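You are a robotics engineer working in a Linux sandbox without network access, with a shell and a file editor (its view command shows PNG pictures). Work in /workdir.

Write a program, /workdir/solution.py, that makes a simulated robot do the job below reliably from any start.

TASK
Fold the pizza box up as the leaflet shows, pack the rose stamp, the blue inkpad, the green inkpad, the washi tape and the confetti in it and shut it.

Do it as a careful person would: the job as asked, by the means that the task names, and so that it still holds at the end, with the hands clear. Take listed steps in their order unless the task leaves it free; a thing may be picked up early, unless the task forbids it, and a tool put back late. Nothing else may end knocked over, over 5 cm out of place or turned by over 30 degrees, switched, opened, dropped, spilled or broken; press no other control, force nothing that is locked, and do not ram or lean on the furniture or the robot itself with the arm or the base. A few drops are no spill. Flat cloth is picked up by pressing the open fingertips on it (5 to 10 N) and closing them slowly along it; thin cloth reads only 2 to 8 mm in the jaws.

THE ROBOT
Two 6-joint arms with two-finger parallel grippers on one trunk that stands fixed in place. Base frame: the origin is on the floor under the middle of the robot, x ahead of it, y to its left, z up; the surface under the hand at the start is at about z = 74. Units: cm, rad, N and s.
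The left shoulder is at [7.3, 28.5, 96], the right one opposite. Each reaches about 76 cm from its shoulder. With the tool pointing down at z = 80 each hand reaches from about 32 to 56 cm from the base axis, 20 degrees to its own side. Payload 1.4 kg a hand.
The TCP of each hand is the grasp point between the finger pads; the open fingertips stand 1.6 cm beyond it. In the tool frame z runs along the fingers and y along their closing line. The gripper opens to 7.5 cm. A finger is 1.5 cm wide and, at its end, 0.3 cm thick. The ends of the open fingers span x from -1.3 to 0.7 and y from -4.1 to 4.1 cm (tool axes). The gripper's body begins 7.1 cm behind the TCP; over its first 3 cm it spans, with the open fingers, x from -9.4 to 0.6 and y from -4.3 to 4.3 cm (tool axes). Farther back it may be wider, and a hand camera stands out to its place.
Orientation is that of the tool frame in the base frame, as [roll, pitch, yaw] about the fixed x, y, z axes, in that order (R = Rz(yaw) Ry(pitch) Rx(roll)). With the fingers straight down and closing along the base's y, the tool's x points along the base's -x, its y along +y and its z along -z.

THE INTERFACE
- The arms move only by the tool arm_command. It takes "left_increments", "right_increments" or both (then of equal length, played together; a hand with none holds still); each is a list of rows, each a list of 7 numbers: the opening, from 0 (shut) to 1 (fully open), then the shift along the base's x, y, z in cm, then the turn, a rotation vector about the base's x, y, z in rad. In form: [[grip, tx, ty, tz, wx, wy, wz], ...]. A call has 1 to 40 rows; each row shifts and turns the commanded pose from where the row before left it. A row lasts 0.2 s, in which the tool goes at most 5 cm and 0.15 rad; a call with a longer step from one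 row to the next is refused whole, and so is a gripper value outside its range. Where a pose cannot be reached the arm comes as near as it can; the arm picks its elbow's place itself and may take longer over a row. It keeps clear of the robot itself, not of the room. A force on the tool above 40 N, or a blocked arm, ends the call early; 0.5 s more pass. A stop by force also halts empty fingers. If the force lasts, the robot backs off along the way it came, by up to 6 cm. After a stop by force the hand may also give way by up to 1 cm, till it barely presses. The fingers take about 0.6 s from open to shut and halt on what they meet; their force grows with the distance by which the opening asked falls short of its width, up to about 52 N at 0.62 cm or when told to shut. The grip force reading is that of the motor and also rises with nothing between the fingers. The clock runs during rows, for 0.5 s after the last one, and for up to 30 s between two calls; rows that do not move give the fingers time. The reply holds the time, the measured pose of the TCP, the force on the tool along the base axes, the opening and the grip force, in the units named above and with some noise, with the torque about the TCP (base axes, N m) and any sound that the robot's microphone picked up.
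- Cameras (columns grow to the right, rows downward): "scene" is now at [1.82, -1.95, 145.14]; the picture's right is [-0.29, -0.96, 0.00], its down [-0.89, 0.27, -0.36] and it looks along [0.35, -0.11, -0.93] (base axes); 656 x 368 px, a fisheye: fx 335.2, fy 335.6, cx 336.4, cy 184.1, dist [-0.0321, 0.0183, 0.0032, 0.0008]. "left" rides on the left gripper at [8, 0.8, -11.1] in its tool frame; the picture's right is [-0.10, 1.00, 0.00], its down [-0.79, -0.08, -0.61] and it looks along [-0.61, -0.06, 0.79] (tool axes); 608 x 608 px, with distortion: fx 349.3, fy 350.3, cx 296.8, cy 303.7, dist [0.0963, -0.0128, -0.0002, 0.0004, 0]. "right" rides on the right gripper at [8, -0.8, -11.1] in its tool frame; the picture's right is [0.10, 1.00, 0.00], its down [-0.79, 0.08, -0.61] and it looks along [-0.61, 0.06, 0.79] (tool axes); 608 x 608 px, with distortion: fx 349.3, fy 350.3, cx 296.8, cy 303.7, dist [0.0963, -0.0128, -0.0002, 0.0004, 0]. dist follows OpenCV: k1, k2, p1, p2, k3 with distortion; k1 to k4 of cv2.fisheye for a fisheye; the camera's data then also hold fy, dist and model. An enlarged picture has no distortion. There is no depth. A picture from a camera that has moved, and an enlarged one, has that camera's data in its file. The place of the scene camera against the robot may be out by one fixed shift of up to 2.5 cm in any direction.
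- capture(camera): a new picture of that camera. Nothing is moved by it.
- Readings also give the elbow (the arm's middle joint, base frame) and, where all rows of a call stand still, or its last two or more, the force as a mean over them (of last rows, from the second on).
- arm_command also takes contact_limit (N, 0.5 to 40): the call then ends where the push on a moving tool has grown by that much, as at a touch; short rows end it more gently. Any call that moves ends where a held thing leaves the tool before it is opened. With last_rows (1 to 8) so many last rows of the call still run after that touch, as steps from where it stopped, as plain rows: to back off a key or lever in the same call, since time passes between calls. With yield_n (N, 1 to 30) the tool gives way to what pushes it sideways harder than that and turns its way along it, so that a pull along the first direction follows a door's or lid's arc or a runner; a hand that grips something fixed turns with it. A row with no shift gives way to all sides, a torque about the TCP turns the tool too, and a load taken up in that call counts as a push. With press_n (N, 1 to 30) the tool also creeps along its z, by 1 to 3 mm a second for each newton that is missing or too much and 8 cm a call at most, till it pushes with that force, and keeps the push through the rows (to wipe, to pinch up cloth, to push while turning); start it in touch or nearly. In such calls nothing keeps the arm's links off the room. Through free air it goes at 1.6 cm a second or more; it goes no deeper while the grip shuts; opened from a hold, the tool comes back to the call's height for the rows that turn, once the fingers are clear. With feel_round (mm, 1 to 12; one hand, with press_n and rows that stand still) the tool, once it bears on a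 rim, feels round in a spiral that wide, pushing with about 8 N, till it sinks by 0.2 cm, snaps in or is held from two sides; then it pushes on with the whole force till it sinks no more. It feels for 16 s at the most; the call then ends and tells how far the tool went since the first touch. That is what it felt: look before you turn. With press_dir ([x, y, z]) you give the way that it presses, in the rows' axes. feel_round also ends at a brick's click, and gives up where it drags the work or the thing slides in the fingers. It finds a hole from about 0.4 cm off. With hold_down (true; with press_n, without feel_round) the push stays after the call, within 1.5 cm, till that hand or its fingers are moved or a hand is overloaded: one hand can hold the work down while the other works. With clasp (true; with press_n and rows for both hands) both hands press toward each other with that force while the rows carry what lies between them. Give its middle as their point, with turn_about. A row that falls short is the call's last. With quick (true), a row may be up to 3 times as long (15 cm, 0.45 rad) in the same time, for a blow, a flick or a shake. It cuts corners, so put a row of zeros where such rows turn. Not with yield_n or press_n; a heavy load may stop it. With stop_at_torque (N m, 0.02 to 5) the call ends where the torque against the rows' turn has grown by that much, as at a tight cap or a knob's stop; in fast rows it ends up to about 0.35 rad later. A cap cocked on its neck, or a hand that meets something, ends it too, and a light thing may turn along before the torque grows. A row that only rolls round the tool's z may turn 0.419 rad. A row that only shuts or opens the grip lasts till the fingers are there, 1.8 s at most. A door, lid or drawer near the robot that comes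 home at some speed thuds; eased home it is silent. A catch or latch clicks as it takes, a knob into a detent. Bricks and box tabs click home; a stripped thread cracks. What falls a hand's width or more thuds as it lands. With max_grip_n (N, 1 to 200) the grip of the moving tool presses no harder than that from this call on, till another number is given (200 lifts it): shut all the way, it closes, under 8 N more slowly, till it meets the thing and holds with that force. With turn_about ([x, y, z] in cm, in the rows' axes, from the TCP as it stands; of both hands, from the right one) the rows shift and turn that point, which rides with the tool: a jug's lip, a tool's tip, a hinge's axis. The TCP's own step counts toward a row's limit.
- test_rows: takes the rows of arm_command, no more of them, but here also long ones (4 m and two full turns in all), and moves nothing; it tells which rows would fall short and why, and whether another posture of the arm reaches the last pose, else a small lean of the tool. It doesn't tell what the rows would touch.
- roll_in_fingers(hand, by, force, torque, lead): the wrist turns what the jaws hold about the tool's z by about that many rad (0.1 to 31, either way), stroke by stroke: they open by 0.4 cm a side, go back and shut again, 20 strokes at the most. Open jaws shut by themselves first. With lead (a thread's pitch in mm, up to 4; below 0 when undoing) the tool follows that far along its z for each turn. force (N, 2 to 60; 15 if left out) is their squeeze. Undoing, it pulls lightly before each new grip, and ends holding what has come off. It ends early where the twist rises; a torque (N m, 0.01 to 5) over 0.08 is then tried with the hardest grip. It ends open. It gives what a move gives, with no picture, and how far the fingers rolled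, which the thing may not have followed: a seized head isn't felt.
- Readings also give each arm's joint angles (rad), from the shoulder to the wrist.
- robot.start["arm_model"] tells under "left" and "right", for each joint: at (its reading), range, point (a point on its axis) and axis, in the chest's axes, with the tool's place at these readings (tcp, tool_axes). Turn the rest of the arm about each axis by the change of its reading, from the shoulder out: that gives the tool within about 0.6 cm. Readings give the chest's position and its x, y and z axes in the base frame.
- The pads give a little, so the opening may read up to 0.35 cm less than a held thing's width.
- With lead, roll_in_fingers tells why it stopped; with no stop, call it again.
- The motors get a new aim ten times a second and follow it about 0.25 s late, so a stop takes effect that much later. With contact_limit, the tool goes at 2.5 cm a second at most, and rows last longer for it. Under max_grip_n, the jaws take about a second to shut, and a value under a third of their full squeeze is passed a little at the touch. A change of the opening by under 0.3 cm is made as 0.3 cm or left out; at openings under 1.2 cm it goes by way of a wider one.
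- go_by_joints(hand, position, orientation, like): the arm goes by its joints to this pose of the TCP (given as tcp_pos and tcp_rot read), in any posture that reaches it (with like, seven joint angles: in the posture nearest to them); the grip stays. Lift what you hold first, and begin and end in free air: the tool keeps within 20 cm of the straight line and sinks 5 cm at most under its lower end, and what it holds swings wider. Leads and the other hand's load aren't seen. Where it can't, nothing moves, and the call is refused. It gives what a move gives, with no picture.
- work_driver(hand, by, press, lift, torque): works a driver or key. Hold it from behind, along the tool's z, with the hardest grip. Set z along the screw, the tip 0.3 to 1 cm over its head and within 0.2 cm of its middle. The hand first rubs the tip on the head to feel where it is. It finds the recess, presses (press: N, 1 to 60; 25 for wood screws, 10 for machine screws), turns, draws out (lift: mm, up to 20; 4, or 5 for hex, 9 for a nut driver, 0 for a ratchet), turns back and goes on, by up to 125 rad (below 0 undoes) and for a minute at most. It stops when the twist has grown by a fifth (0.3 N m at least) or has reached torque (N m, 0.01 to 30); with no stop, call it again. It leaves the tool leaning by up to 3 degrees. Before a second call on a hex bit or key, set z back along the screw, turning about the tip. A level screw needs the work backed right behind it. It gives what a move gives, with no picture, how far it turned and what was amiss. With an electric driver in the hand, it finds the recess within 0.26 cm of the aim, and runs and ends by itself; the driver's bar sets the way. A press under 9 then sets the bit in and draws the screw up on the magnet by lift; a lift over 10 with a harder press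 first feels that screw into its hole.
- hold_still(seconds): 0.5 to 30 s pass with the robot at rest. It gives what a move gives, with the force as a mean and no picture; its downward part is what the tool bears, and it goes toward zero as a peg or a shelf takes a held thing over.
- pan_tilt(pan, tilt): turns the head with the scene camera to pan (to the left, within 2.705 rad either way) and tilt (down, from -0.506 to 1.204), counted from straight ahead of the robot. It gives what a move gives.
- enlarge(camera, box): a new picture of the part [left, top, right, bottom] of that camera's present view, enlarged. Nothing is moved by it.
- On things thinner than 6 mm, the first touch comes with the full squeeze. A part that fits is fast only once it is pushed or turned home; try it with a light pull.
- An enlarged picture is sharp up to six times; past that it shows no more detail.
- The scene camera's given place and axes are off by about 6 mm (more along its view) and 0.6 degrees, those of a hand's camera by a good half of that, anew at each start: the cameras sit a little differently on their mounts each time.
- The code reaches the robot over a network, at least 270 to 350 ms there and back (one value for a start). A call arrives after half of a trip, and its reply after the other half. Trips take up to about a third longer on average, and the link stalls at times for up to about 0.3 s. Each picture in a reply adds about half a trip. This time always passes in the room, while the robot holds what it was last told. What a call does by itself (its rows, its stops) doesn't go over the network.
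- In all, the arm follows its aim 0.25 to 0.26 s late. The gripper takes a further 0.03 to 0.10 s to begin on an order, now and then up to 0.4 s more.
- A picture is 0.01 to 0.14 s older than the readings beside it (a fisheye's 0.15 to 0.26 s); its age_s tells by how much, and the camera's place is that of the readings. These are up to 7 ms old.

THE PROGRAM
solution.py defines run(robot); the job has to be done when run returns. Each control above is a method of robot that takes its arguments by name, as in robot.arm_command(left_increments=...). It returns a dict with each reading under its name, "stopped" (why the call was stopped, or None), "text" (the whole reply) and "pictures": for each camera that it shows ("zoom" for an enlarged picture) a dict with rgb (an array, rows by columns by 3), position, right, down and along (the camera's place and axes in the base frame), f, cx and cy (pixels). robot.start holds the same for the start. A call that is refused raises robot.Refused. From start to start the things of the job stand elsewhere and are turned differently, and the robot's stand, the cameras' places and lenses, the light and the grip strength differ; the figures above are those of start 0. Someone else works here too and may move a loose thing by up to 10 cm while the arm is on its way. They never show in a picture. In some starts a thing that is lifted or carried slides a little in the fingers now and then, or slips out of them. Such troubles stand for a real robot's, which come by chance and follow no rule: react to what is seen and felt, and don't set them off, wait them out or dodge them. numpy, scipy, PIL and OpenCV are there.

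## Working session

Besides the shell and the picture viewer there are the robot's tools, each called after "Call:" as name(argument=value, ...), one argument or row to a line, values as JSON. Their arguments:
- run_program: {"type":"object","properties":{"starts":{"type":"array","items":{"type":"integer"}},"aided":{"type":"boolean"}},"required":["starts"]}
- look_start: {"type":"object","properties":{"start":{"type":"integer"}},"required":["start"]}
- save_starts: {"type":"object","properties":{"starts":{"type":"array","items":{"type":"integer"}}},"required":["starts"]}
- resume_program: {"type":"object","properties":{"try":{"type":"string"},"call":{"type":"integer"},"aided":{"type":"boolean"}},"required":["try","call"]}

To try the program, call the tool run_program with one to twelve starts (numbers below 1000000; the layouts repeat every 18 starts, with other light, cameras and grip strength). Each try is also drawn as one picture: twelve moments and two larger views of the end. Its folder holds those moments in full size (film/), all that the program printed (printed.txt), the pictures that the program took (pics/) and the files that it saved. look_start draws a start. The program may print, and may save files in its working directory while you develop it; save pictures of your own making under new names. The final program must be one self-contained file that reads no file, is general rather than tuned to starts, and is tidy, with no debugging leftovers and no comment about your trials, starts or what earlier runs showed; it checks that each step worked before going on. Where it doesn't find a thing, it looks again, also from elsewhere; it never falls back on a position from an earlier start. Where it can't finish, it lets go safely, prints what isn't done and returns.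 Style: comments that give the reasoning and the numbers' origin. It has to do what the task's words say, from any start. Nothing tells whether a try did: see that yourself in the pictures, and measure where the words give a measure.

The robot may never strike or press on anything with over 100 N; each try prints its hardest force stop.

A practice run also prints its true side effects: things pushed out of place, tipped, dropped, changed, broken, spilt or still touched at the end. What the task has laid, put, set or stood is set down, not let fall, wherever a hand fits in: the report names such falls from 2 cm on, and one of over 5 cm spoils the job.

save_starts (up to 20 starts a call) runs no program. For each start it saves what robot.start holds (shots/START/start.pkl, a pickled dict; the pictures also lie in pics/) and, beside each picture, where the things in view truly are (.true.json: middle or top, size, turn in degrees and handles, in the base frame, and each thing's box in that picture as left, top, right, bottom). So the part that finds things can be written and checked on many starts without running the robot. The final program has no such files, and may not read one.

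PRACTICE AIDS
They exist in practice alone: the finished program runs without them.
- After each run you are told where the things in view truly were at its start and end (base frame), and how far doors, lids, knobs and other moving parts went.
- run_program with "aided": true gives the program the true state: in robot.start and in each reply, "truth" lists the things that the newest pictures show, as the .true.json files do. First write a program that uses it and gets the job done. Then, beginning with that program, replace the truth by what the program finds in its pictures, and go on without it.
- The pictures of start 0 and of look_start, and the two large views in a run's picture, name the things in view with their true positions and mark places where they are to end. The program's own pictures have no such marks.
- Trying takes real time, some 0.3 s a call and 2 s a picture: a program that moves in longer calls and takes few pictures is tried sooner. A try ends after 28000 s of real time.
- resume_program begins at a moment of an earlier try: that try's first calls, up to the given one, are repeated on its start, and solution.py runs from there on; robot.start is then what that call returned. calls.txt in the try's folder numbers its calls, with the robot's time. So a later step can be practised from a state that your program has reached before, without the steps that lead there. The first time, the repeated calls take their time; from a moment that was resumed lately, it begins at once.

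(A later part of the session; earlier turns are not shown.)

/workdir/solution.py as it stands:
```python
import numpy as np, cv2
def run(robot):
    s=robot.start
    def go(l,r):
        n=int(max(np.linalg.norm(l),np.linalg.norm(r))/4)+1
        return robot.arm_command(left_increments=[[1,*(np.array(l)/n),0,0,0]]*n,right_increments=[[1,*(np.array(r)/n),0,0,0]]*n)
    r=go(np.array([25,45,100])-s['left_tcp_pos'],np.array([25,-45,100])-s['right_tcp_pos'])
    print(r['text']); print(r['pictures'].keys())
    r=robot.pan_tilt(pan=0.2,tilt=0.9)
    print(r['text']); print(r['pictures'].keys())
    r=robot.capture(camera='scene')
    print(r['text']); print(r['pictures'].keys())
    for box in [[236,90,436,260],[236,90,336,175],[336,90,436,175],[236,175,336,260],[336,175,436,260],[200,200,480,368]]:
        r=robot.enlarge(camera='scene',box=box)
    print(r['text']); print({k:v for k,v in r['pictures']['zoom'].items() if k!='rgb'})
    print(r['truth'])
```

View /workdir/runs/002_start0/film.png

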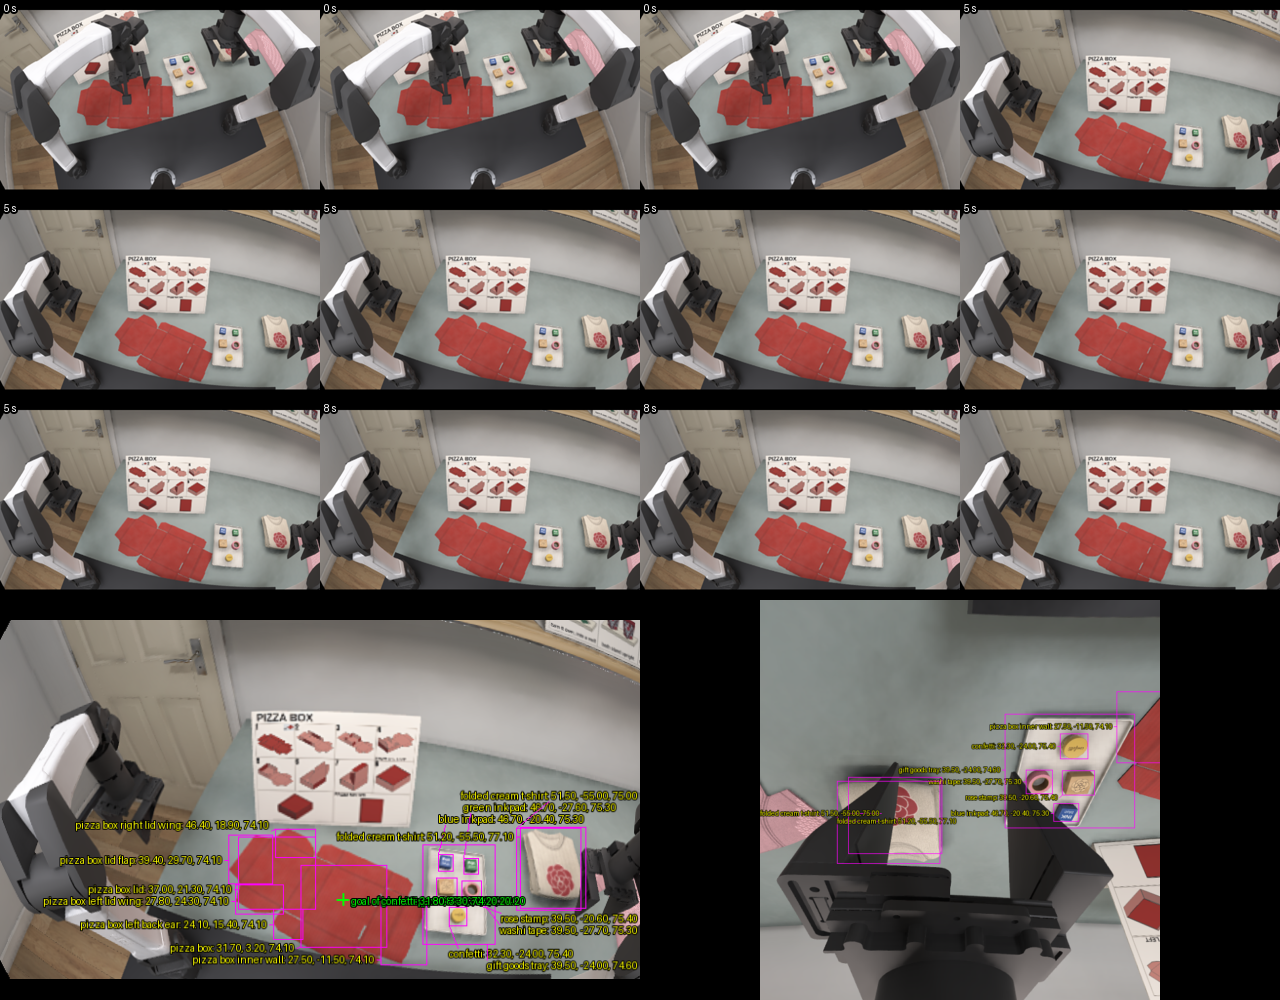

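View /workdir/runs/002_start0/pics/004_zoom.png

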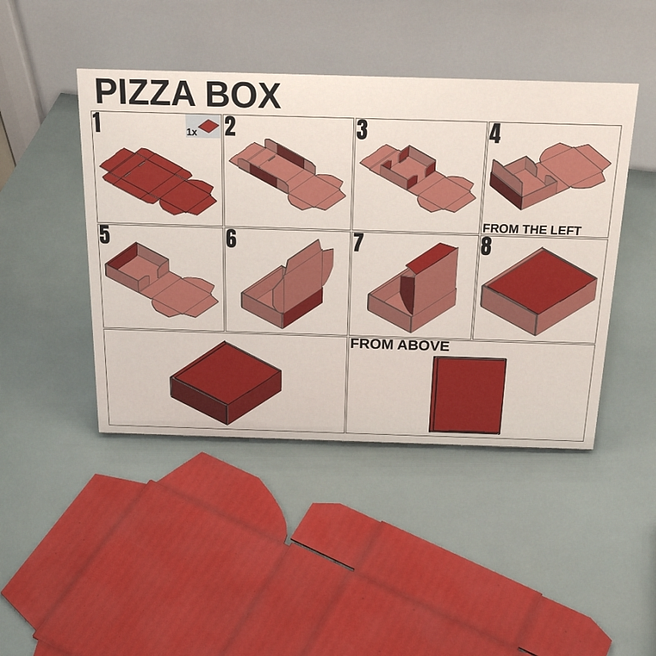

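View /workdir/runs/002_start0/pics/005_zoom.png

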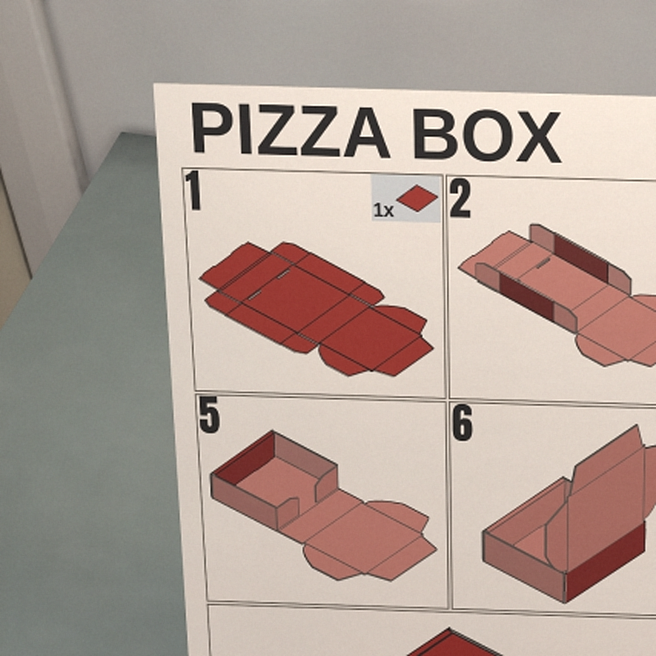

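View /workdir/runs/002_start0/pics/006_zoom.png

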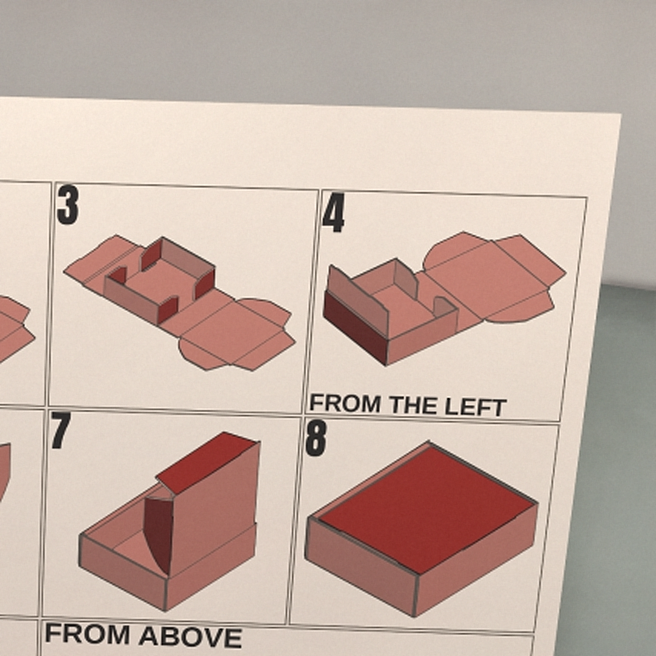

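View /workdir/runs/002_start0/pics/009_zoom.png

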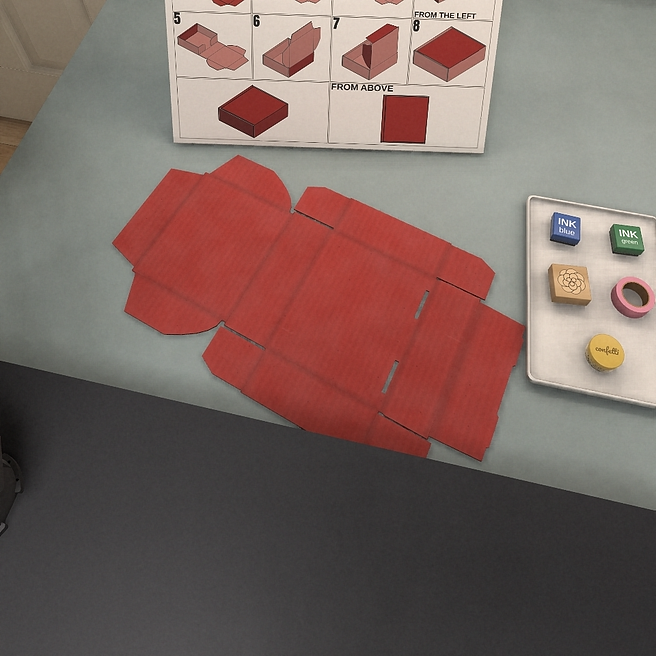

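```bash
cd /workdir && python3 -c "
import json,numpy as np,collections
D=collections.defaultdict(list)
for i in range(18):
    T={}
    for c in ['scene','left','right']:
        for t in json.load(open(f'shots/{i}/pics/000_{c}.true.json'))['things']:
            T[t['name']]=t
    b=T['pizza box']; c=np.array(b['centre'][:2])
    ang=[]
    for n in ['front wall','wall top','inner wall']:
        if 'pizza box '+n in T:
            for k in ['pivot','centre']:
                d=c-np.array(T['pizza box '+n][k][:2]); ang.append((np.arctan2(d[1],d[0])-np.pi/2,d@d))
    a=np.array(ang); y=np.average(a[:,0],weights=a[:,1]) if len(ang) else np.radians(b['yaw'])
    y=np.clip(y,np.radians(b['yaw']-.5),np.radians(b['yaw']+.5))
    R=np.array([[np.cos(y),np.sin(y)],[-np.sin(y),np.cos(y)]])
    for n,t in T.items():
        if n.startswith('pizza box '):
            for k in ['pivot','centre','top']:
                if k in t: D[n,k].append(R@(np.array(t[k][:2])-c))
for k,v in sorted(D.items()): print(k,np.round(np.mean(v,0),2),len(v))
"
cat > lib0.py <<'EOF'
import numpy as np, cv2, time
from scipy.spatial.transform import Rotation as Rot
np.set_printoptions(precision=2,suppress=True,linewidth=200)
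def rpy(a): return Rot.from_euler('xyz',a).as_matrix()
def rv(v): return Rot.from_rotvec(v).as_matrix()
def logr(R): return Rot.from_matrix(R).as_rotvec()
def unit(v):
    v=np.array(v,float); return v/np.linalg.norm(v)
def frame(z,x):
    z=unit(z); x=np.array(x,float); x=unit(x-z*(x@z)); return np.column_stack([x,np.cross(z,x),z])
DOWN=frame([0,0,-1],[-1,0,0])
class Rob:
    def __init__(s,robot):
        s.r=robot; s.last=robot.start
        s.cmd={h:s.meas(h) for h in('left','right')}
        s.grip={h:min(1,s.last[h+'_finger_gap']/7.5) for h in('left','right')}
    def meas(s,h): return np.array(s.last[h+'_tcp_pos'],float),rpy(s.last[h+'_tcp_rot'])
    def force(s,h): return np.array(s.last[h+'_contact_force'])
    def rows(s,h,p,R,g,n):
        p0,R0=s.cmd[h]
        w=logr(R@R0.T)
        return [[g,*((p-p0)/n),*(w/n)]]*n
    def go(s,step=4,rstep=.14,hold=0,kw={},**T):
        n=1
        for h,(p,R,g) in T.items():
            p0,R0=s.cmd[h]
            n=max(n,int(np.ceil(np.linalg.norm(np.array(p)-p0)/step)),int(np.ceil(np.linalg.norm(logr(R@R0.T))/rstep)))
        rows={h:s.rows(h,np.array(p,float),R,g,n)+[[g,0,0,0,0,0,0]]*hold for h,(p,R,g) in T.items()}
        for i in range(0,n+hold,40):
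            s.last=s.r.arm_command(**{h+'_increments':[[float(x) for x in r] for r in v[i:i+40]] for h,v in rows.items()},**kw)
            if s.last['stopped']: print('STOP',s.last['stopped']); break
        for h,(p,R,g) in T.items():
            s.cmd[h]=(np.array(p,float),R); s.grip[h]=g
        return s.last
    def rep(s,h,tag=''):
        p,R=s.meas(h); c,Rc=s.cmd[h]
        print(tag,h,'t',s.last['time'],'p',p,'err',p-c,'rerr',np.degrees(logr(R@Rc.T)),'F',s.force(h),'gap',s.last[h+'_finger_gap'])
EOF
cat > e1.py <<'EOF'
def run(robot):
    b=Rob(robot)
    b.go(left=([25,45,100],DOWN,1),right=([25,-45,100],DOWN,1))
    robot.pan_tilt(pan=0.2,tilt=1.15)
    robot.capture(camera='scene')
    for box in [[230,110,440,280],[230,110,350,230],[320,130,440,250],[230,160,350,280],[320,160,440,280]]:
        r=robot.enlarge(camera='scene',box=box)
    for i in range(4):
        b.go(left=([25,45,100],DOWN,1),right=([25,-45,100],DOWN,1)); b.rep('left'); b.rep('right')
    # side view of the right gripper from the left camera
    cam=frame([0,0,-1],[0,1,0])
    RL=rv([-0.9,0,0])@cam
    b.go(left=([33,8,92],RL,1),right=([35,-12,85],DOWN,1)); b.rep('left'); b.rep('right'); print(b.last['text'])
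    robot.capture(camera='left')
    b.go(right=([35,-12,85],DOWN,0),hold=4); b.rep('right')
    robot.capture(camera='left'); robot.capture(camera='right')
    R2=rv([0,0,1.57])@DOWN
    b.go(right=([35,-12,85],R2,0)); b.rep('right')
    robot.capture(camera='left')
    b.go(right=([35,-12,85],R2,1),hold=4); b.rep('right')
    robot.capture(camera='left');robot.capture(camera='right');robot.capture(camera='scene')
    print([ (t['name'],t['centre']) for t in b.last['truth'] if 'centre' in t])
EOF
cat lib0.py e1.py > solution.py
```

```text
('pizza box back wall', 'centre') [-0.    9.64] 15
('pizza box back wall', 'pivot') [0.02 7.06] 15
('pizza box front wall', 'centre') [ 0.   -9.67] 18
('pizza box front wall', 'pivot') [ 0.01 -7.07] 18
('pizza box inner wall', 'centre') [  0.   -15.35] 18
('pizza box inner wall', 'pivot') [  0.   -12.81] 18
('pizza box inside', 'top') [0.01 0.14] 15
('pizza box left back ear', 'centre') [-10.69   9.58] 14
('pizza box left back ear', 'pivot') [-10.78   6.76] 14
('pizza box left front ear', 'centre') [-10.68  -9.71] 17
('pizza box left front ear', 'pivot') [-10.76  -6.79] 17
('pizza box left lid wing', 'centre') [-9.65 19.18] 4
('pizza box left lid wing', 'pivot') [-7.67 18.88] 4
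('pizza box left side', 'centre') [-10.72  -0.  ] 18
('pizza box left side', 'pivot') [-8.13 -0.  ] 18
('pizza box right back ear', 'centre') [10.74  9.63] 1
('pizza box right back ear', 'pivot') [10.84  6.81] 1
('pizza box right front ear', 'centre') [10.68 -9.71] 14
('pizza box right front ear', 'pivot') [10.77 -6.79] 14
('pizza box right side', 'centre') [ 1.071e+01 -1.000e-02] 11
('pizza box right side', 'pivot') [8.13 0.  ] 11
('pizza box wall top', 'centre') [ -0.   -12.53] 18
('pizza box wall top', 'pivot') [-1.000e-02 -1.223e+01] 18
```

Call:
run_program(
  starts=[5],
  aided=true,
)

```text
start 5: the program ran to its end; ended at 26 s after 23 calls; force stops 0; side effects: none; picture: runs/003_start5/film.png
truly, at the start (base frame, cm): pizza box middle [37.0, 19.5, 74.1], turned 3.0 degrees; rose stamp middle [45.7, -8.8, 75.4], turned -82.0 degrees; pizza box inside top [37.0, 19.7, 74.2], turned 3.0 degrees; blue inkpad middle [52.9, -8.3, 75.3], turned -91.0 degrees; green inkpad middle [53.2, -15.5, 75.3], turned -84.0 degrees; washi tape middle [46.0, -15.9, 75.3], turned -87.0 degrees; confetti middle [38.7, -12.6, 75.4], turned -87.0 degrees; gift goods tray middle [45.9, -12.2, 74.6], turned -87.0 degrees; pizza box left side middle [26.3, 18.9, 74.1], turned to -0.0 degrees (shut 90.0, open 0.0); pizza box left front ear middle [26.8, 9.2, 74.1], turned to -0.0 degrees (shut 90.0, open 0.0); pizza box front wall middle [37.5, 9.9, 74.1], turned to -0.0 degrees (shut 90.0, open 0.0); pizza box wall top middle [37.7, 7.0, 74.1], turned to -0.0 degrees (shut 90.0, open 0.0); pizza box left back ear middle [25.8, 28.5, 74.1], turned to 0.0 degrees (shut 90.0, open 0.0); pizza box inner wall middle [37.8, 4.2, 74.1], turned to -0.0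 degrees (shut 90.0, open 0.0); pizza box back wall middle [36.4, 29.1, 74.1], turned to -0.0 degrees (shut 90.0, open 0.0); pizza box right side middle [47.7, 20.1, 74.1], turned to -0.0 degrees (shut 90.0, open 0.0)
truly, at the end (base frame, cm): pizza box middle [37.0, 19.5, 74.1], turned 3.0 degrees; rose stamp middle [45.7, -8.8, 75.4], turned -82.0 degrees; pizza box inside top [37.0, 19.7, 74.2], turned 3.0 degrees; blue inkpad middle [52.9, -8.3, 75.3], turned -91.0 degrees; green inkpad middle [53.2, -15.5, 75.3], turned -84.0 degrees; washi tape middle [46.0, -15.9, 75.3], turned -87.0 degrees; confetti middle [38.7, -12.6, 75.4], turned -87.0 degrees; gift goods tray middle [45.9, -12.2, 74.6], turned -87.0 degrees; pizza box front wall middle [37.5, 9.9, 74.1], turned to -0.0 degrees (shut 90.0, open 0.0); pizza box wall top middle [37.7, 7.0, 74.1], turned to -0.0 degrees (shut 90.0, open 0.0); pizza box left front ear middle [26.8, 9.2, 74.1], turned to -0.0 degrees (shut 90.0, open 0.0); pizza box inner wall middle [37.8, 4.2, 74.1], turned to -0.0 degrees (shut 90.0, open 0.0); pizza box left side middle [26.3, 18.9, 74.1], turned to -0.0 degrees (shut 90.0, open 0.0); pizza box right front ear middle [48.2, 10.4, 74.1], turned to -0.0 degrees (shut 90.0, open 0.0); pizza box right side middle [47.7, 20.1, 74.1], turned to -0.0 degrees (shut 90.0, open 0.0); pizza box back wall middle [36.4, 29.1, 74.1], turned to -0.0 degrees (shut 90.0, open 0.0)
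truly, parts that move: pizza box left side turns from 90 (shut) to 0 (open) degrees: -0 at the start, -0 to -0 on the way, -0 at the end; pizza box left front ear turns from 90 (shut) to 0 (open) degrees: -0 at the start, -0 to -0 on the way, -0 at the end; pizza box front wall turns from 90 (shut) to 0 (open) degrees: -0 at the start, -0 to -0 on the way, -0 at the end; pizza box wall top turns from 90 (shut) to 0 (open) degrees: -0 at the start, -0 to -0 on the way, -0 at the end; pizza box left back ear turns from 90 (shut) to 0 (open) degrees: 0 at the start, 0 to 0 on the way, 0 at the end; pizza box inner wall turns from 90 (shut) to 0 (open) degrees: -0 at the start, -0 to -0 on the way, -0 at the end; pizza box back wall turns from 90 (shut) to 0 (open) degrees: -0 at the start, -0 to -0 on the way, -0 at the end; pizza box right side turns from 90 (shut) to 0 (open) degrees: -0 at the start, -0 to -0 on the way, -0 at the end
eft t 9.9 p [ 24.71  45.06 100.03] err [-0.29  0.06  0.03] rerr [0.38 0.29 0.02] F [-0.9 -1.3 -0.7] gap 7.51
 right t 9.9 p [ 25.05 -45.1   99.99] err [ 0.05 -0.1  -0.01] rerr [-0.72 -0.11 -0.32] F [-1.1  1.1 -0.8] gap 7.51
 left t 10.9 p [ 24.71  45.06 100.03] err [-0.29  0.06  0.03] rerr [0.38 0.29 0.02] F [-1.3 -0.5 -0.1] gap 7.51
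 right t 10.9 p [ 25.05 -45.11  99.99] err [ 0.05 -0.11 -0.01] rerr [-0.72 -0.11 -0.32] F [-2.   0.3 -0.5] gap 7.51
 left t 14.3 p [33.    8.18 91.77] err [ 0.    0.18 -0.23] rerr [0.06 0.06 0.63] F [2. 1. 1.] gap 7.51
 right t 14.3 p [ 34.81 -12.06  85.12] err [-0.19 -0.06  0.12] rerr [ 0.38  0.23 -0.09] F [-3.7 -3.4 -0.9] gap 7.51
time: 14.3
left_tcp_pos: [33.0, 8.18, 91.77]
left_tcp_rot: [-3.14, 0.899, 1.583]
left_contact_force: [2.0, 1.0, 1.0]
left_torque: [0.05, 0.12, 0.04]
left_finger_gap: 7.51
left_finger_force: 0.1
left_joint angles: [0.405, 0.033, 0.0, 2.196, 0.447, 0.771, -0.955]
left_elbow: [8.6, 28.89, 122.4]
right_tcp_pos: [34.81, -12.06, 85.12]
right_tcp_rot: [3.135, -0.004, 3.14]
right_contact_force: [-3.7, -3.4, -0.9]
right_torque: [0.01, 0.02, 0.04]
right_finger_gap: 7.51
right_finger_force: 0.0
right_joint angles: [0.492, 0.497, 0.0, 1.723, 0.92, 1.564, 0.494]
right_elbow: [18.89, -23.1, 119.21]
left joints allow a turn about the tool's z of: [1.047, -3.142]
right joints allow a turn about the tool's z of: [1.571, -2.618]
chest position: [-0.01, 0.01, 96.01]
chest axes: [[1.0, 0.0, 0.0], [0.0, 1.0, 0.0], [0.0, 0.0, 1.0]]
head pan, tilt: [0.201, 1.15]
 right t 17.0 p [ 34.95 -11.97  85.01] err [-0.05  0.03  0.01] rerr [ 0.09 -0.   -0.02] F [-0.9 -0.6 -1.5] gap 0.0
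 right t 21.2 p [ 35.04 -12.04  84.89] err [ 0.04 -0.04 -0.11] rerr [-0.29  0.32 -0.31] F [ 5.2  2.5 -0.2] gap 0.0
 right t 23.9 p [ 35.01 -12.05  84.91] err [ 0.01 -0.05 -0.09] rerr [-0.23  0.38  0.03] F [ 1.4  0.1 -0.1] gap 7.44
[('pizza box', [37.0, 19.5, 74.1]), ('rose stamp', [45.7, -8.8, 75.4]), ('blue inkpad', [52.9, -8.3, 75.3]), ('green inkpad', [53.2, -15.5, 75.3]), ('washi tape', [46.0, -15.9, 75.3]), ('confetti', [38.7, -12.6, 75.4]), ('gift goods tray', [45.9, -12.2, 74.6]), ('pizza box front wall', [37.5, 9.9, 74.1]), ('pizza box wall top', [37.7, 7.0, 74.1]), ('pizza box left front ear', [26.8, 9.2, 74.1]), ('pizza box inner wall', [37.8, 4.2, 74.1]), ('pizza box left side', [26.3, 18.9, 74.1]), ('pizza box right front ear', [48.2, 10.4, 74.1]), ('pizza box right side', [47.7, 20.1, 74.1]), ('pizza box back wall', [36.4, 29.1, 74.1])]
```

```bash
cd /workdir && ls runs/003_start5/pics | grep png | tr '\n' ' ' && cat > mont.py <<'EOF'
import sys,cv2,numpy as np,glob,os
def mont(files,out,cols=3,h=None):
    ims=[cv2.imread(f) for f in files]
    H=h or max(i.shape[0] for i in ims)
    ims=[cv2.resize(i,None,fx=H/max(i.shape[:2]),fy=H/max(i.shape[:2]),interpolation=cv2.INTER_AREA) for i in ims]
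    H=max(i.shape[0] for i in ims);W=max(i.shape[1] for i in ims)
    cols=min(cols,len(ims)); rows=(len(ims)+cols-1)//cols
    M=np.zeros((rows*H,cols*W,3),np.uint8)
    for k,(i,f) in enumerate(zip(ims,files)):
        y,x=k//cols*H,k%cols*W
        M[y:y+i.shape[0],x:x+i.shape[1]]=i
        cv2.putText(M,os.path.basename(f)[:-4],(x+4,y+16),0,.5,(0,255,255),1)
    cv2.imwrite(out,M)
if __name__=='__main__':
    mont(sys.argv[3:],'w/m.png',int(sys.argv[1]),int(sys.argv[2]))
EOF
python3 mont.py 3 608 $(ls runs/003_start5/pics/*.png | tail -7 | head -6)
```

```text
000_left.png 000_right.png 000_scene.png 003_scene.png 004_zoom.png 005_zoom.png 006_zoom.png 007_zoom.png 008_zoom.png 015_left.png 018_left.png 019_right.png 021_left.png 024_left.png 025_right.png 026_scene.png 
```

View /workdir/w/m.png

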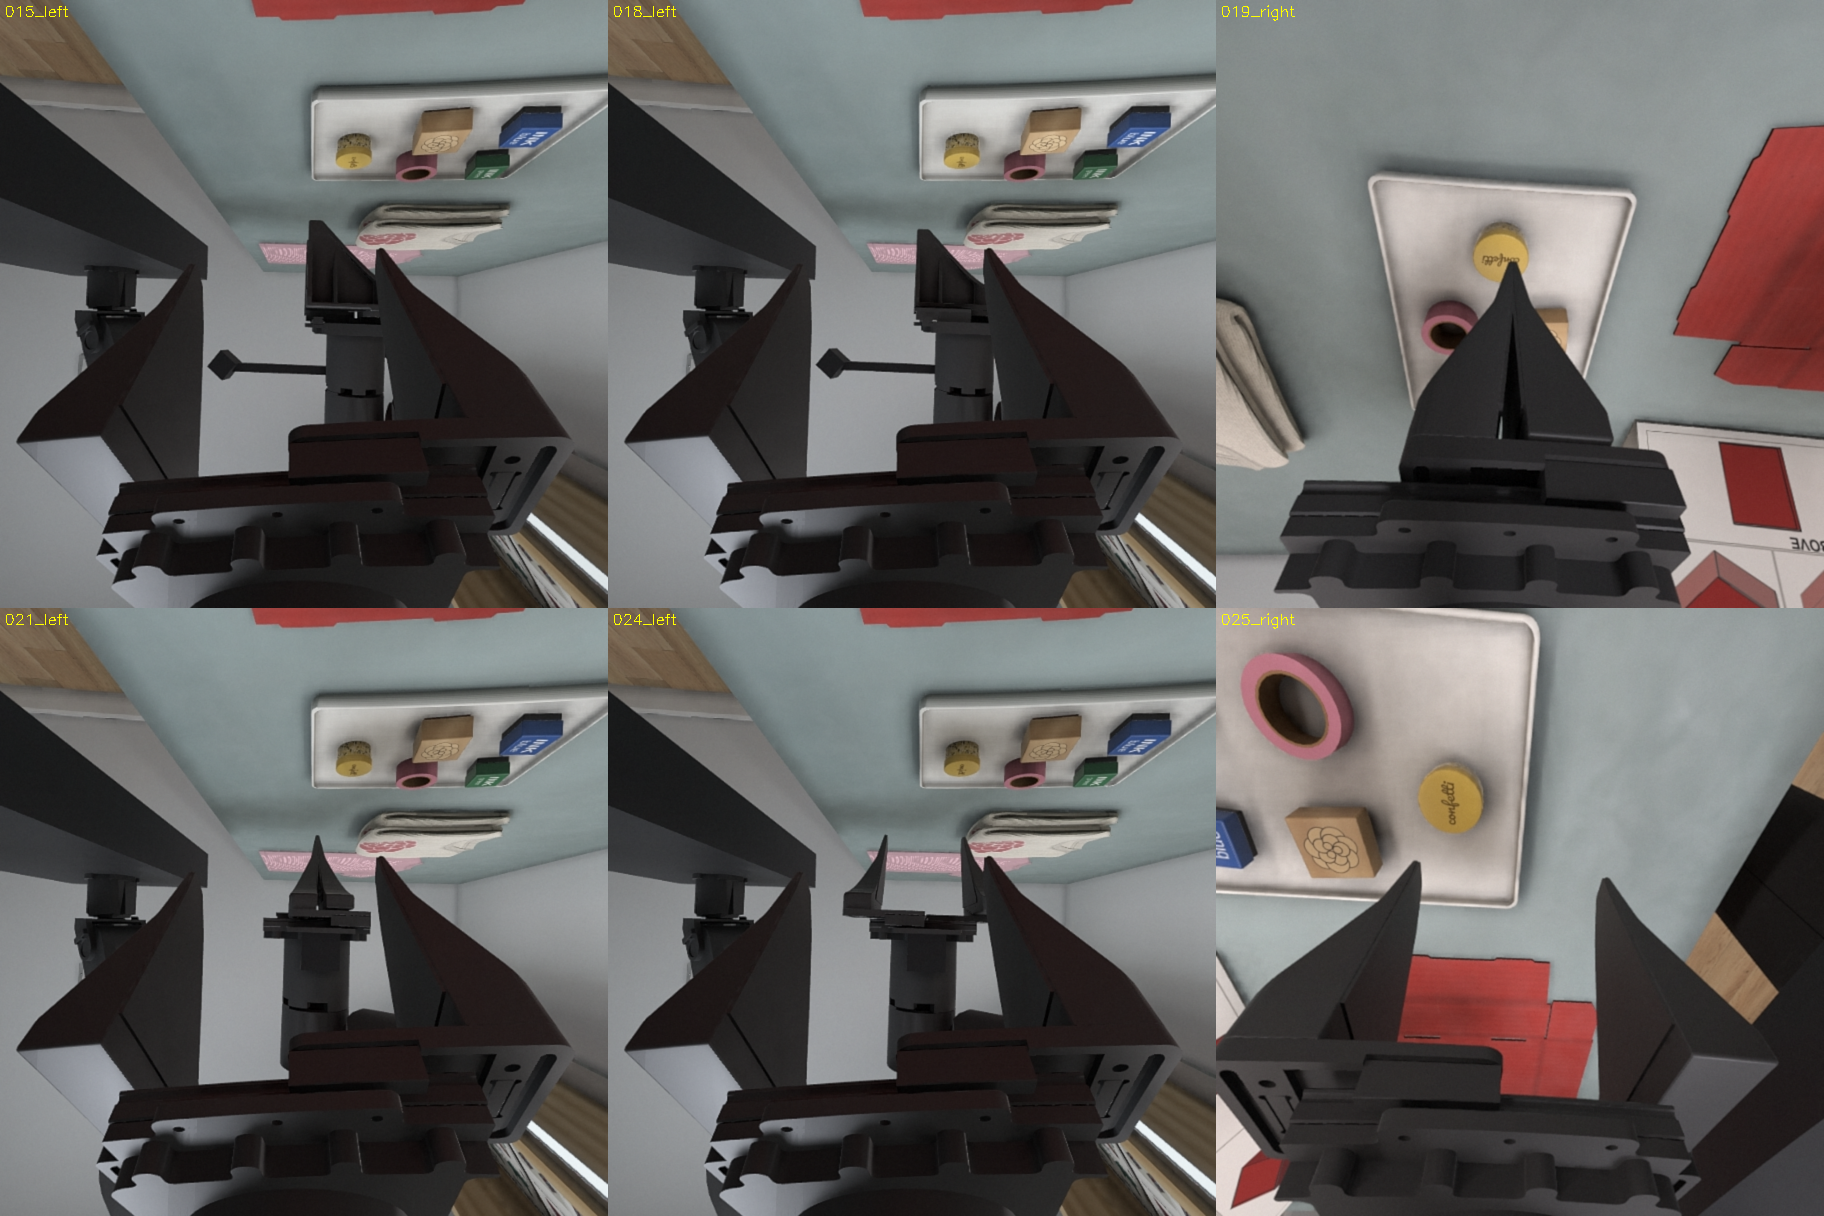

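```bash
cd /workdir && cat > geo0.py <<'EOF'
import numpy as np,cv2,json
def load(f):
    d=json.load(open(f[:-4]+'.json')); d={k:(np.array(v) if isinstance(v,list) else v) for k,v in d.items()}
    d['rgb']=cv2.imread(f)[:,:,::-1].copy(); return d
def project(pic,P):
    P=np.asarray(P,float); d=P-pic['position']
    X,Y,Z=d@pic['right'],d@pic['down'],d@pic['along']
    x,y=X/Z,Y/Z; m=pic.get('model'); 
    if m=='fisheye':
        r=np.hypot(X,Y); t=np.arctan2(r,Z); k=pic['dist']; td=t*(1+k[0]*t**2+k[1]*t**4+k[2]*t**6+k[3]*t**8); x,y=X*td/np.maximum(r,1e-9),Y*td/np.maximum(r,1e-9)
    elif m=='radial':
        k1,k2,p1,p2,k3=pic['dist']; r2=x*x+y*y; s=1+k1*r2+k2*r2**2+k3*r2**3
        x,y=x*s+2*p1*x*y+p2*(r2+2*x*x),y*s+p1*(r2+2*y*y)+2*p2*x*y
    return np.stack([pic['f']*x+pic['cx'],pic.get('fy',pic['f'])*y+pic['cy']],-1)
def rect(pic,c,yaw,ur,vr,res,z=74.2):
    v,u=np.meshgrid(np.arange(vr[1],vr[0],-res),np.arange(ur[1],ur[0],-res))
    P=np.stack([c[0]+u*np.cos(yaw)-v*np.sin(yaw),c[1]+u*np.sin(yaw)+v*np.cos(yaw),np.full_like(u,z)],-1)
    q=project(pic,P).astype(np.float32)
    return cv2.remap(pic['rgb'],q[...,0],q[...,1],cv2.INTER_CUBIC)
EOF
python3 -c "
from geo0 import *
acc=0;w=0
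for k in [5,6,7,8]:
    p=load(f'runs/003_start5/pics/00{k}_zoom.png')
    im=rect(p,[37,19.5],np.radians(3.3),[-17,17],[-22,33],0.03).astype(float)
    m=(im.min(2)>0); m=cv2.erode(m.astype(np.uint8),np.ones((9,9)))[...,None]
    acc=acc+im*m; w=w+m
im=(acc/np.maximum(w,1)).astype(np.uint8)
cv2.imwrite('w/blank.png',im[:,:,::-1])
"

```

```text
(no output)
```

View /workdir/w/blank.png

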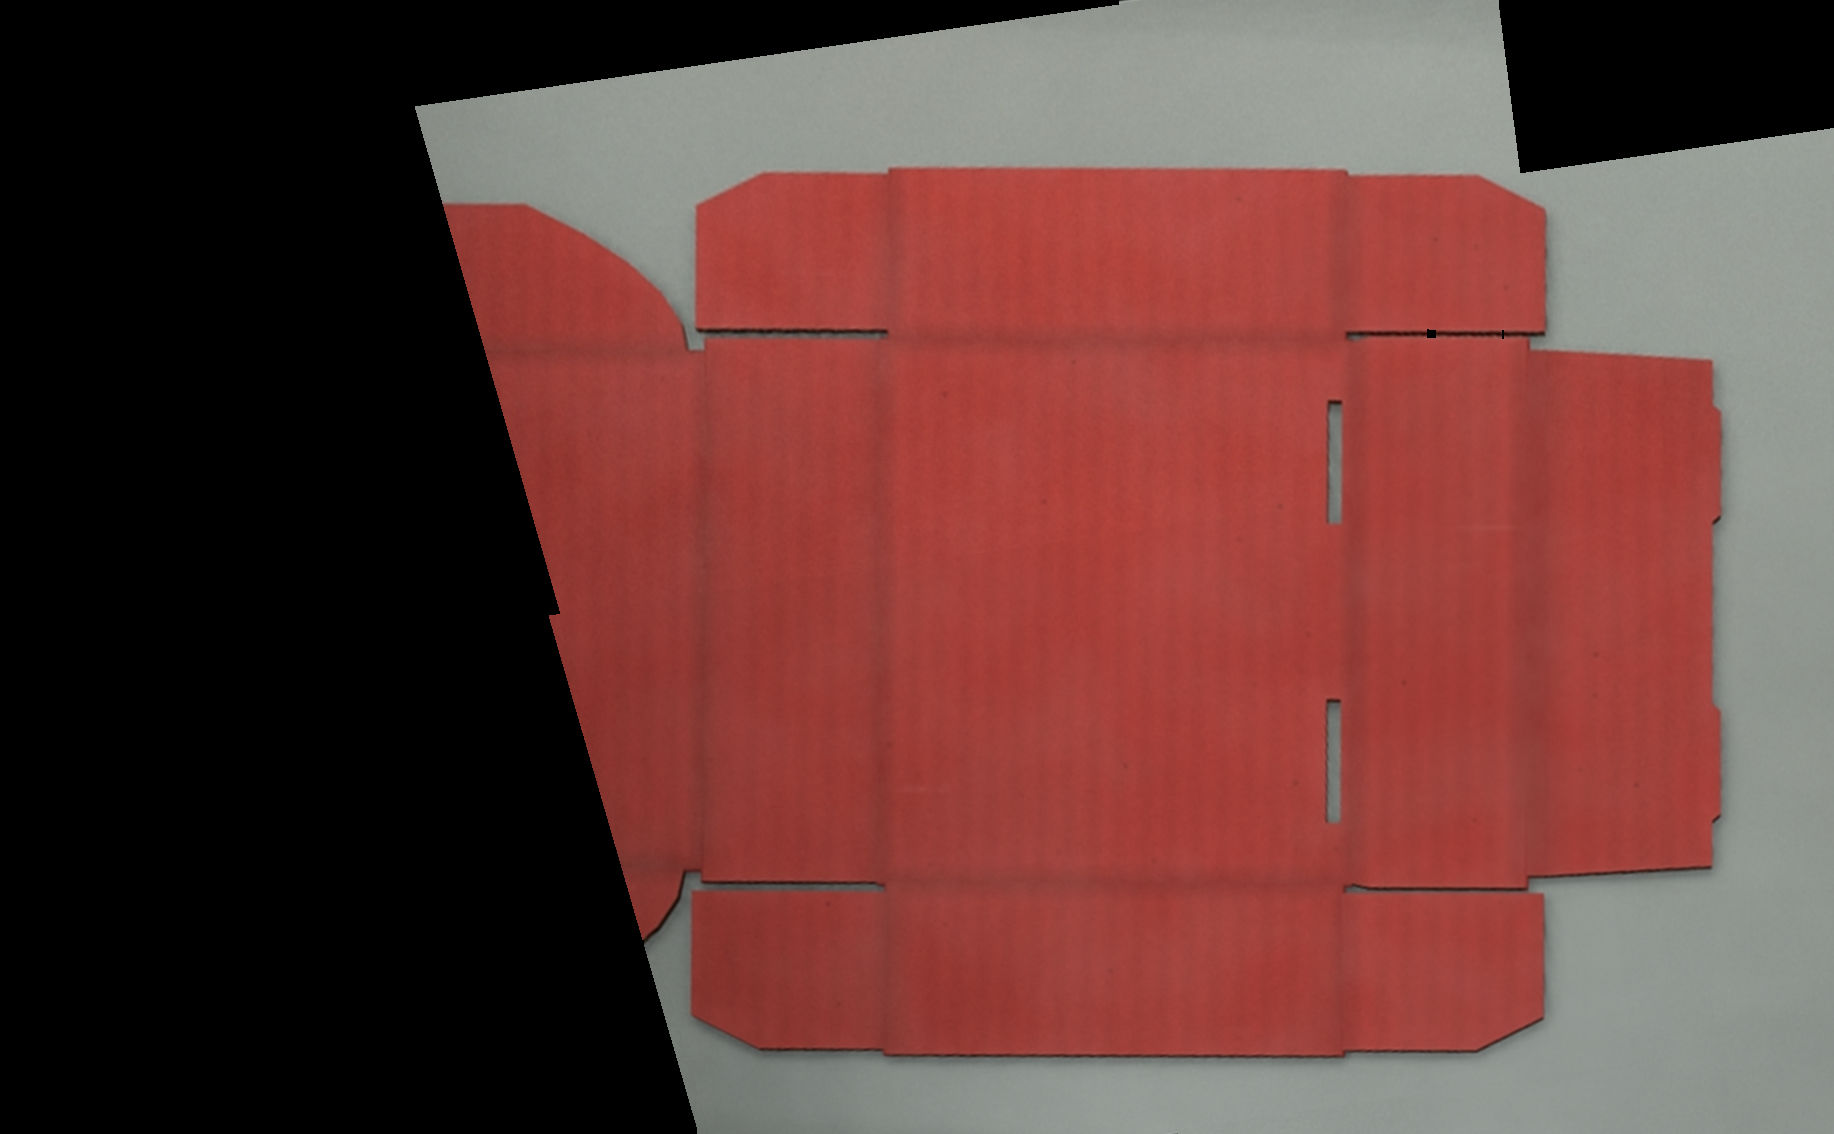

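```bash
cd /workdir && python3 -c "
from geo0 import *
p=load('runs/002_start0/pics/009_zoom.png')
im=rect(p,[31.7,3.2],np.radians(-16),[-17,17],[-22,33],0.04)
cv2.imwrite('w/blank.png',im[:,:,::-1])
m=(im[...,0].astype(int)-im[...,1]>40).astype(np.uint8)
c=max(cv2.findContours(m,0,1)[0],key=cv2.contourArea)
a=cv2.approxPolyDP(c,2.0,True)[:,0]
print([(round(17-y*.04,2),round(33-x*.04,2)) for x,y in a.tolist()])
"

```

```text
[(6.16, 29.92), (-5.72, 30.08), (-6.0, 29.68), (-7.04, 25.88), (-7.6, 25.56), (-7.64, 25.28), (-7.84, 25.04), (-11.76, 23.56), (-11.96, 23.28), (-11.96, 17.72), (-11.0, 15.84), (-10.08, 14.48), (-9.12, 13.52), (-8.4, 13.08), (-7.76, 12.92), (-7.72, 12.56), (-8.04, 12.24), (-8.08, 7.2), (-8.2, 7.04), (-8.36, 7.12), (-8.28, 12.24), (-8.44, 12.72), (-11.96, 12.72), (-13.0, 10.84), (-13.08, 7.08), (-13.24, 6.8), (-13.28, -1.0), (-10.04, -12.56), (-9.84, -12.76), (-8.64, -12.76), (-8.4, -12.16), (-7.96, -12.44), (-7.72, -17.64), (-7.48, -17.84), (-6.52, -17.84), (-6.04, -18.12), (-3.08, -18.12), (-2.76, -17.88), (2.52, -17.92), (2.88, -18.16), (5.88, -18.16), (6.24, -17.92), (7.4, -17.92), (7.6, -16.52), (7.8, -12.56), (8.24, -12.4), (8.32, -12.76), (8.52, -12.92), (12.0, -12.92), (13.04, -11.0), (13.08, -7.16), (13.28, -6.28), (13.36, 6.44), (13.16, 7.12), (13.2, 10.48), (12.28, 12.36), (11.52, 12.52), (8.64, 12.48), (8.48, 12.28), (8.36, 10.56), (8.32, 11.96), (7.88, 12.36), (7.88, 12.6), (8.04, 12.76), (8.68, 12.92), (9.56, 13.44), (10.44, 14.36), (11.36, 15.72), (12.24, 17.44), (12.28, 23.04), (12.04, 23.28), (8.52, 24.68), (8.0, 25.0), (7.92, 25.44), (7.44, 25.68), (6.36, 29.8)]
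```

View /workdir/w/blank.png

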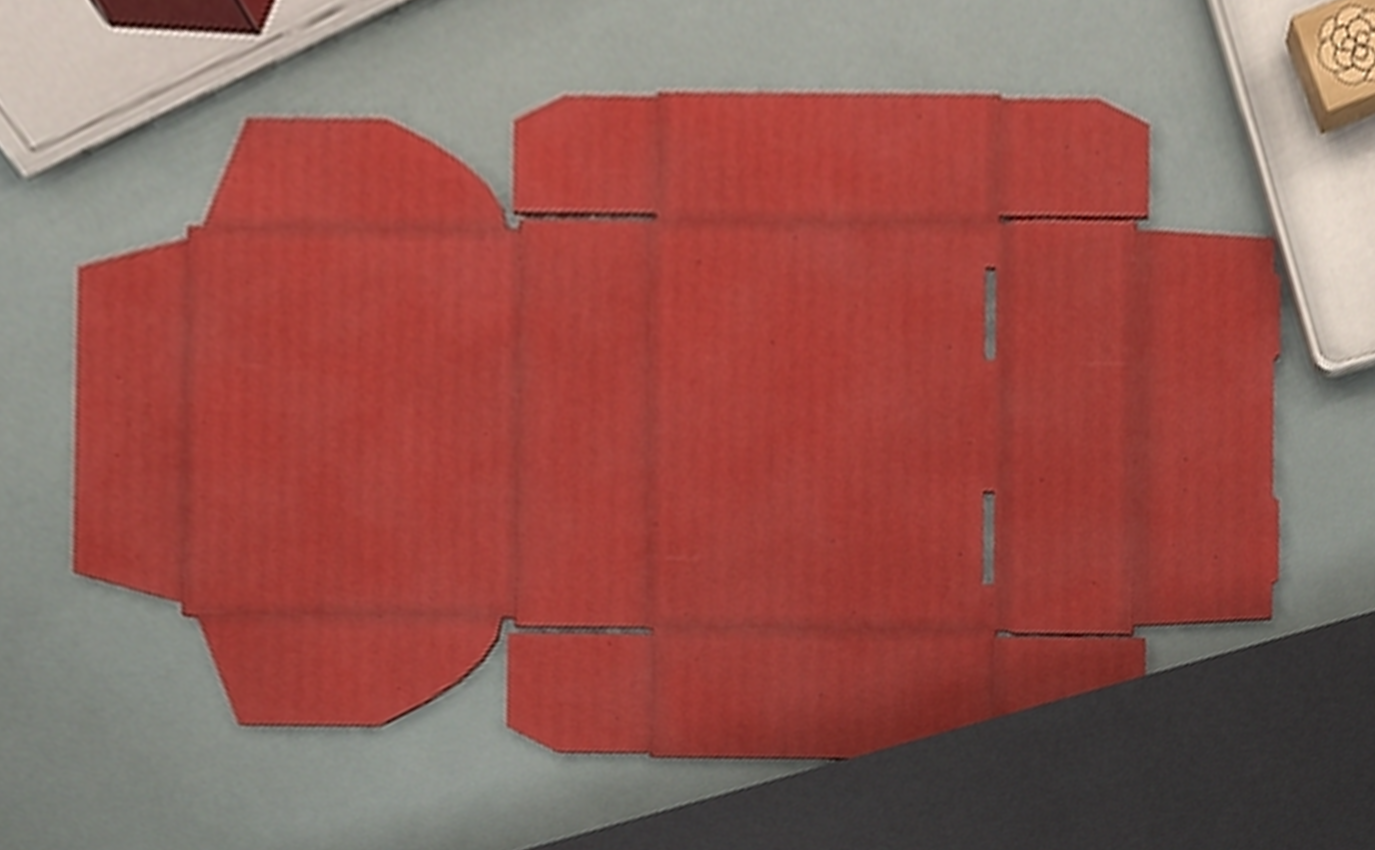

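```bash
cd /workdir && cat >> lib0.py <<'EOF'
def truth(r):
    return {t['name'].replace('pizza box ',''):t for t in r['truth']}
SH={'left side':'LS','right side':'RS','left front ear':'LFE','right front ear':'RFE','left back ear':'LBE','right back ear':'RBE','front wall':'FW','wall top':'WT','inner wall':'IW','back wall':'BW','lid':'LID','lid flap':'FL','left lid wing':'LW','right lid wing':'RW'}
def tstr(r):
    T=truth(r); b=T.get('pizza box')
    return (f"box {b['centre']} {b['yaw']} t{b['tilt']} " if b else '')+' '.join(f"{s}={T[n]['now']:.0f}" for n,s in SH.items() if n in T and abs(T[n]['now'])>.5)
def zoom(robot,pic,P,half):
    q=project(pic,P); 
    return robot.enlarge(camera='scene',box=[int(q[0]-half),int(max(0,q[1]-half)),int(q[0]+half),int(min(368,q[1]+half))])
EOF
sed -n '/^def project/,/^def rect/p' geo0.py | head -n -1 >> lib0.py
cat > e2.py <<'EOF'
def run(robot):
    b=Rob(robot)
    c=np.array([37,19.5,74.0]); B=rv([0,0,np.radians(3.3)])
    W=lambda u,v,z: c+B@np.array([u,v,z])
    b.go(left=([30,38,95],DOWN,0),right=([28,-15,100],DOWN,0))
    robot.pan_tilt(pan=0.45,tilt=1.1)
    sc=robot.capture(camera='scene')['pictures']['scene']
    def tcp(tip,R): return tip-1.6*R[:,2]
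    # holder
    d=unit([0.45,0.9,0]); Rh=frame(d*np.sin(.7)+[0,0,-np.cos(.7)],-d)
    b.go(right=(tcp(W(-2,-4,5),Rh),Rh,0))
    for z in [1,.5,0,-.5,-1,-1.5]:
        b.go(right=(tcp(W(-2,-4,z),Rh),Rh,0),hold=2); b.rep('right',z)
    # lifter: closed, outer face toward the box
    Rl=B@frame([0,0,-1],[0,1,0])
    b.go(left=(tcp(W(15,3,8),Rl),Rl,0))
    for z in [1,.5,0,-.3]:
        b.go(left=(tcp(W(15,3,z),Rl),Rl,0),hold=2); b.rep('left',z)
    robot.capture(camera='left')
    for u in [14,13.5,13,12.5]:
        b.go(left=(tcp(W(u,3,-.2),Rl),Rl,0),hold=2); b.rep('left',u)
    robot.capture(camera='left')
    print(tstr(zoom(robot,sc,W(3,0,0),70)))
    for a in [10,20,30,45,60]:
        t=np.radians(a); r=4.3
        b.go(left=(tcp(W(8.13+r*np.cos(t),3,r*np.sin(t)-.2),Rl),Rl,0),hold=1,step=.5); b.rep('left',a); print(tstr(b.last))
        if a in (20,60): robot.capture(camera='left'); 
    print(tstr(zoom(robot,sc,W(3,0,0),70)))
    for u in [8.5,7,5.5,4.5]:
        b.go(left=(tcp(W(u,3,3),Rl),Rl,0),hold=1,step=.5); b.rep('left',u); print(tstr(b.last))
        b.go(left=(tcp(W(13,3,4),Rl),Rl,0),hold=3,step=1.5); print('  back',tstr(b.last))
    robot.capture(camera='left')
    print(tstr(zoom(robot,sc,W(3,0,0),70)))
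    print(tstr(robot.hold_still(seconds=10)))
EOF
cat lib0.py e2.py > solution.py
```

```text
(no output)
```

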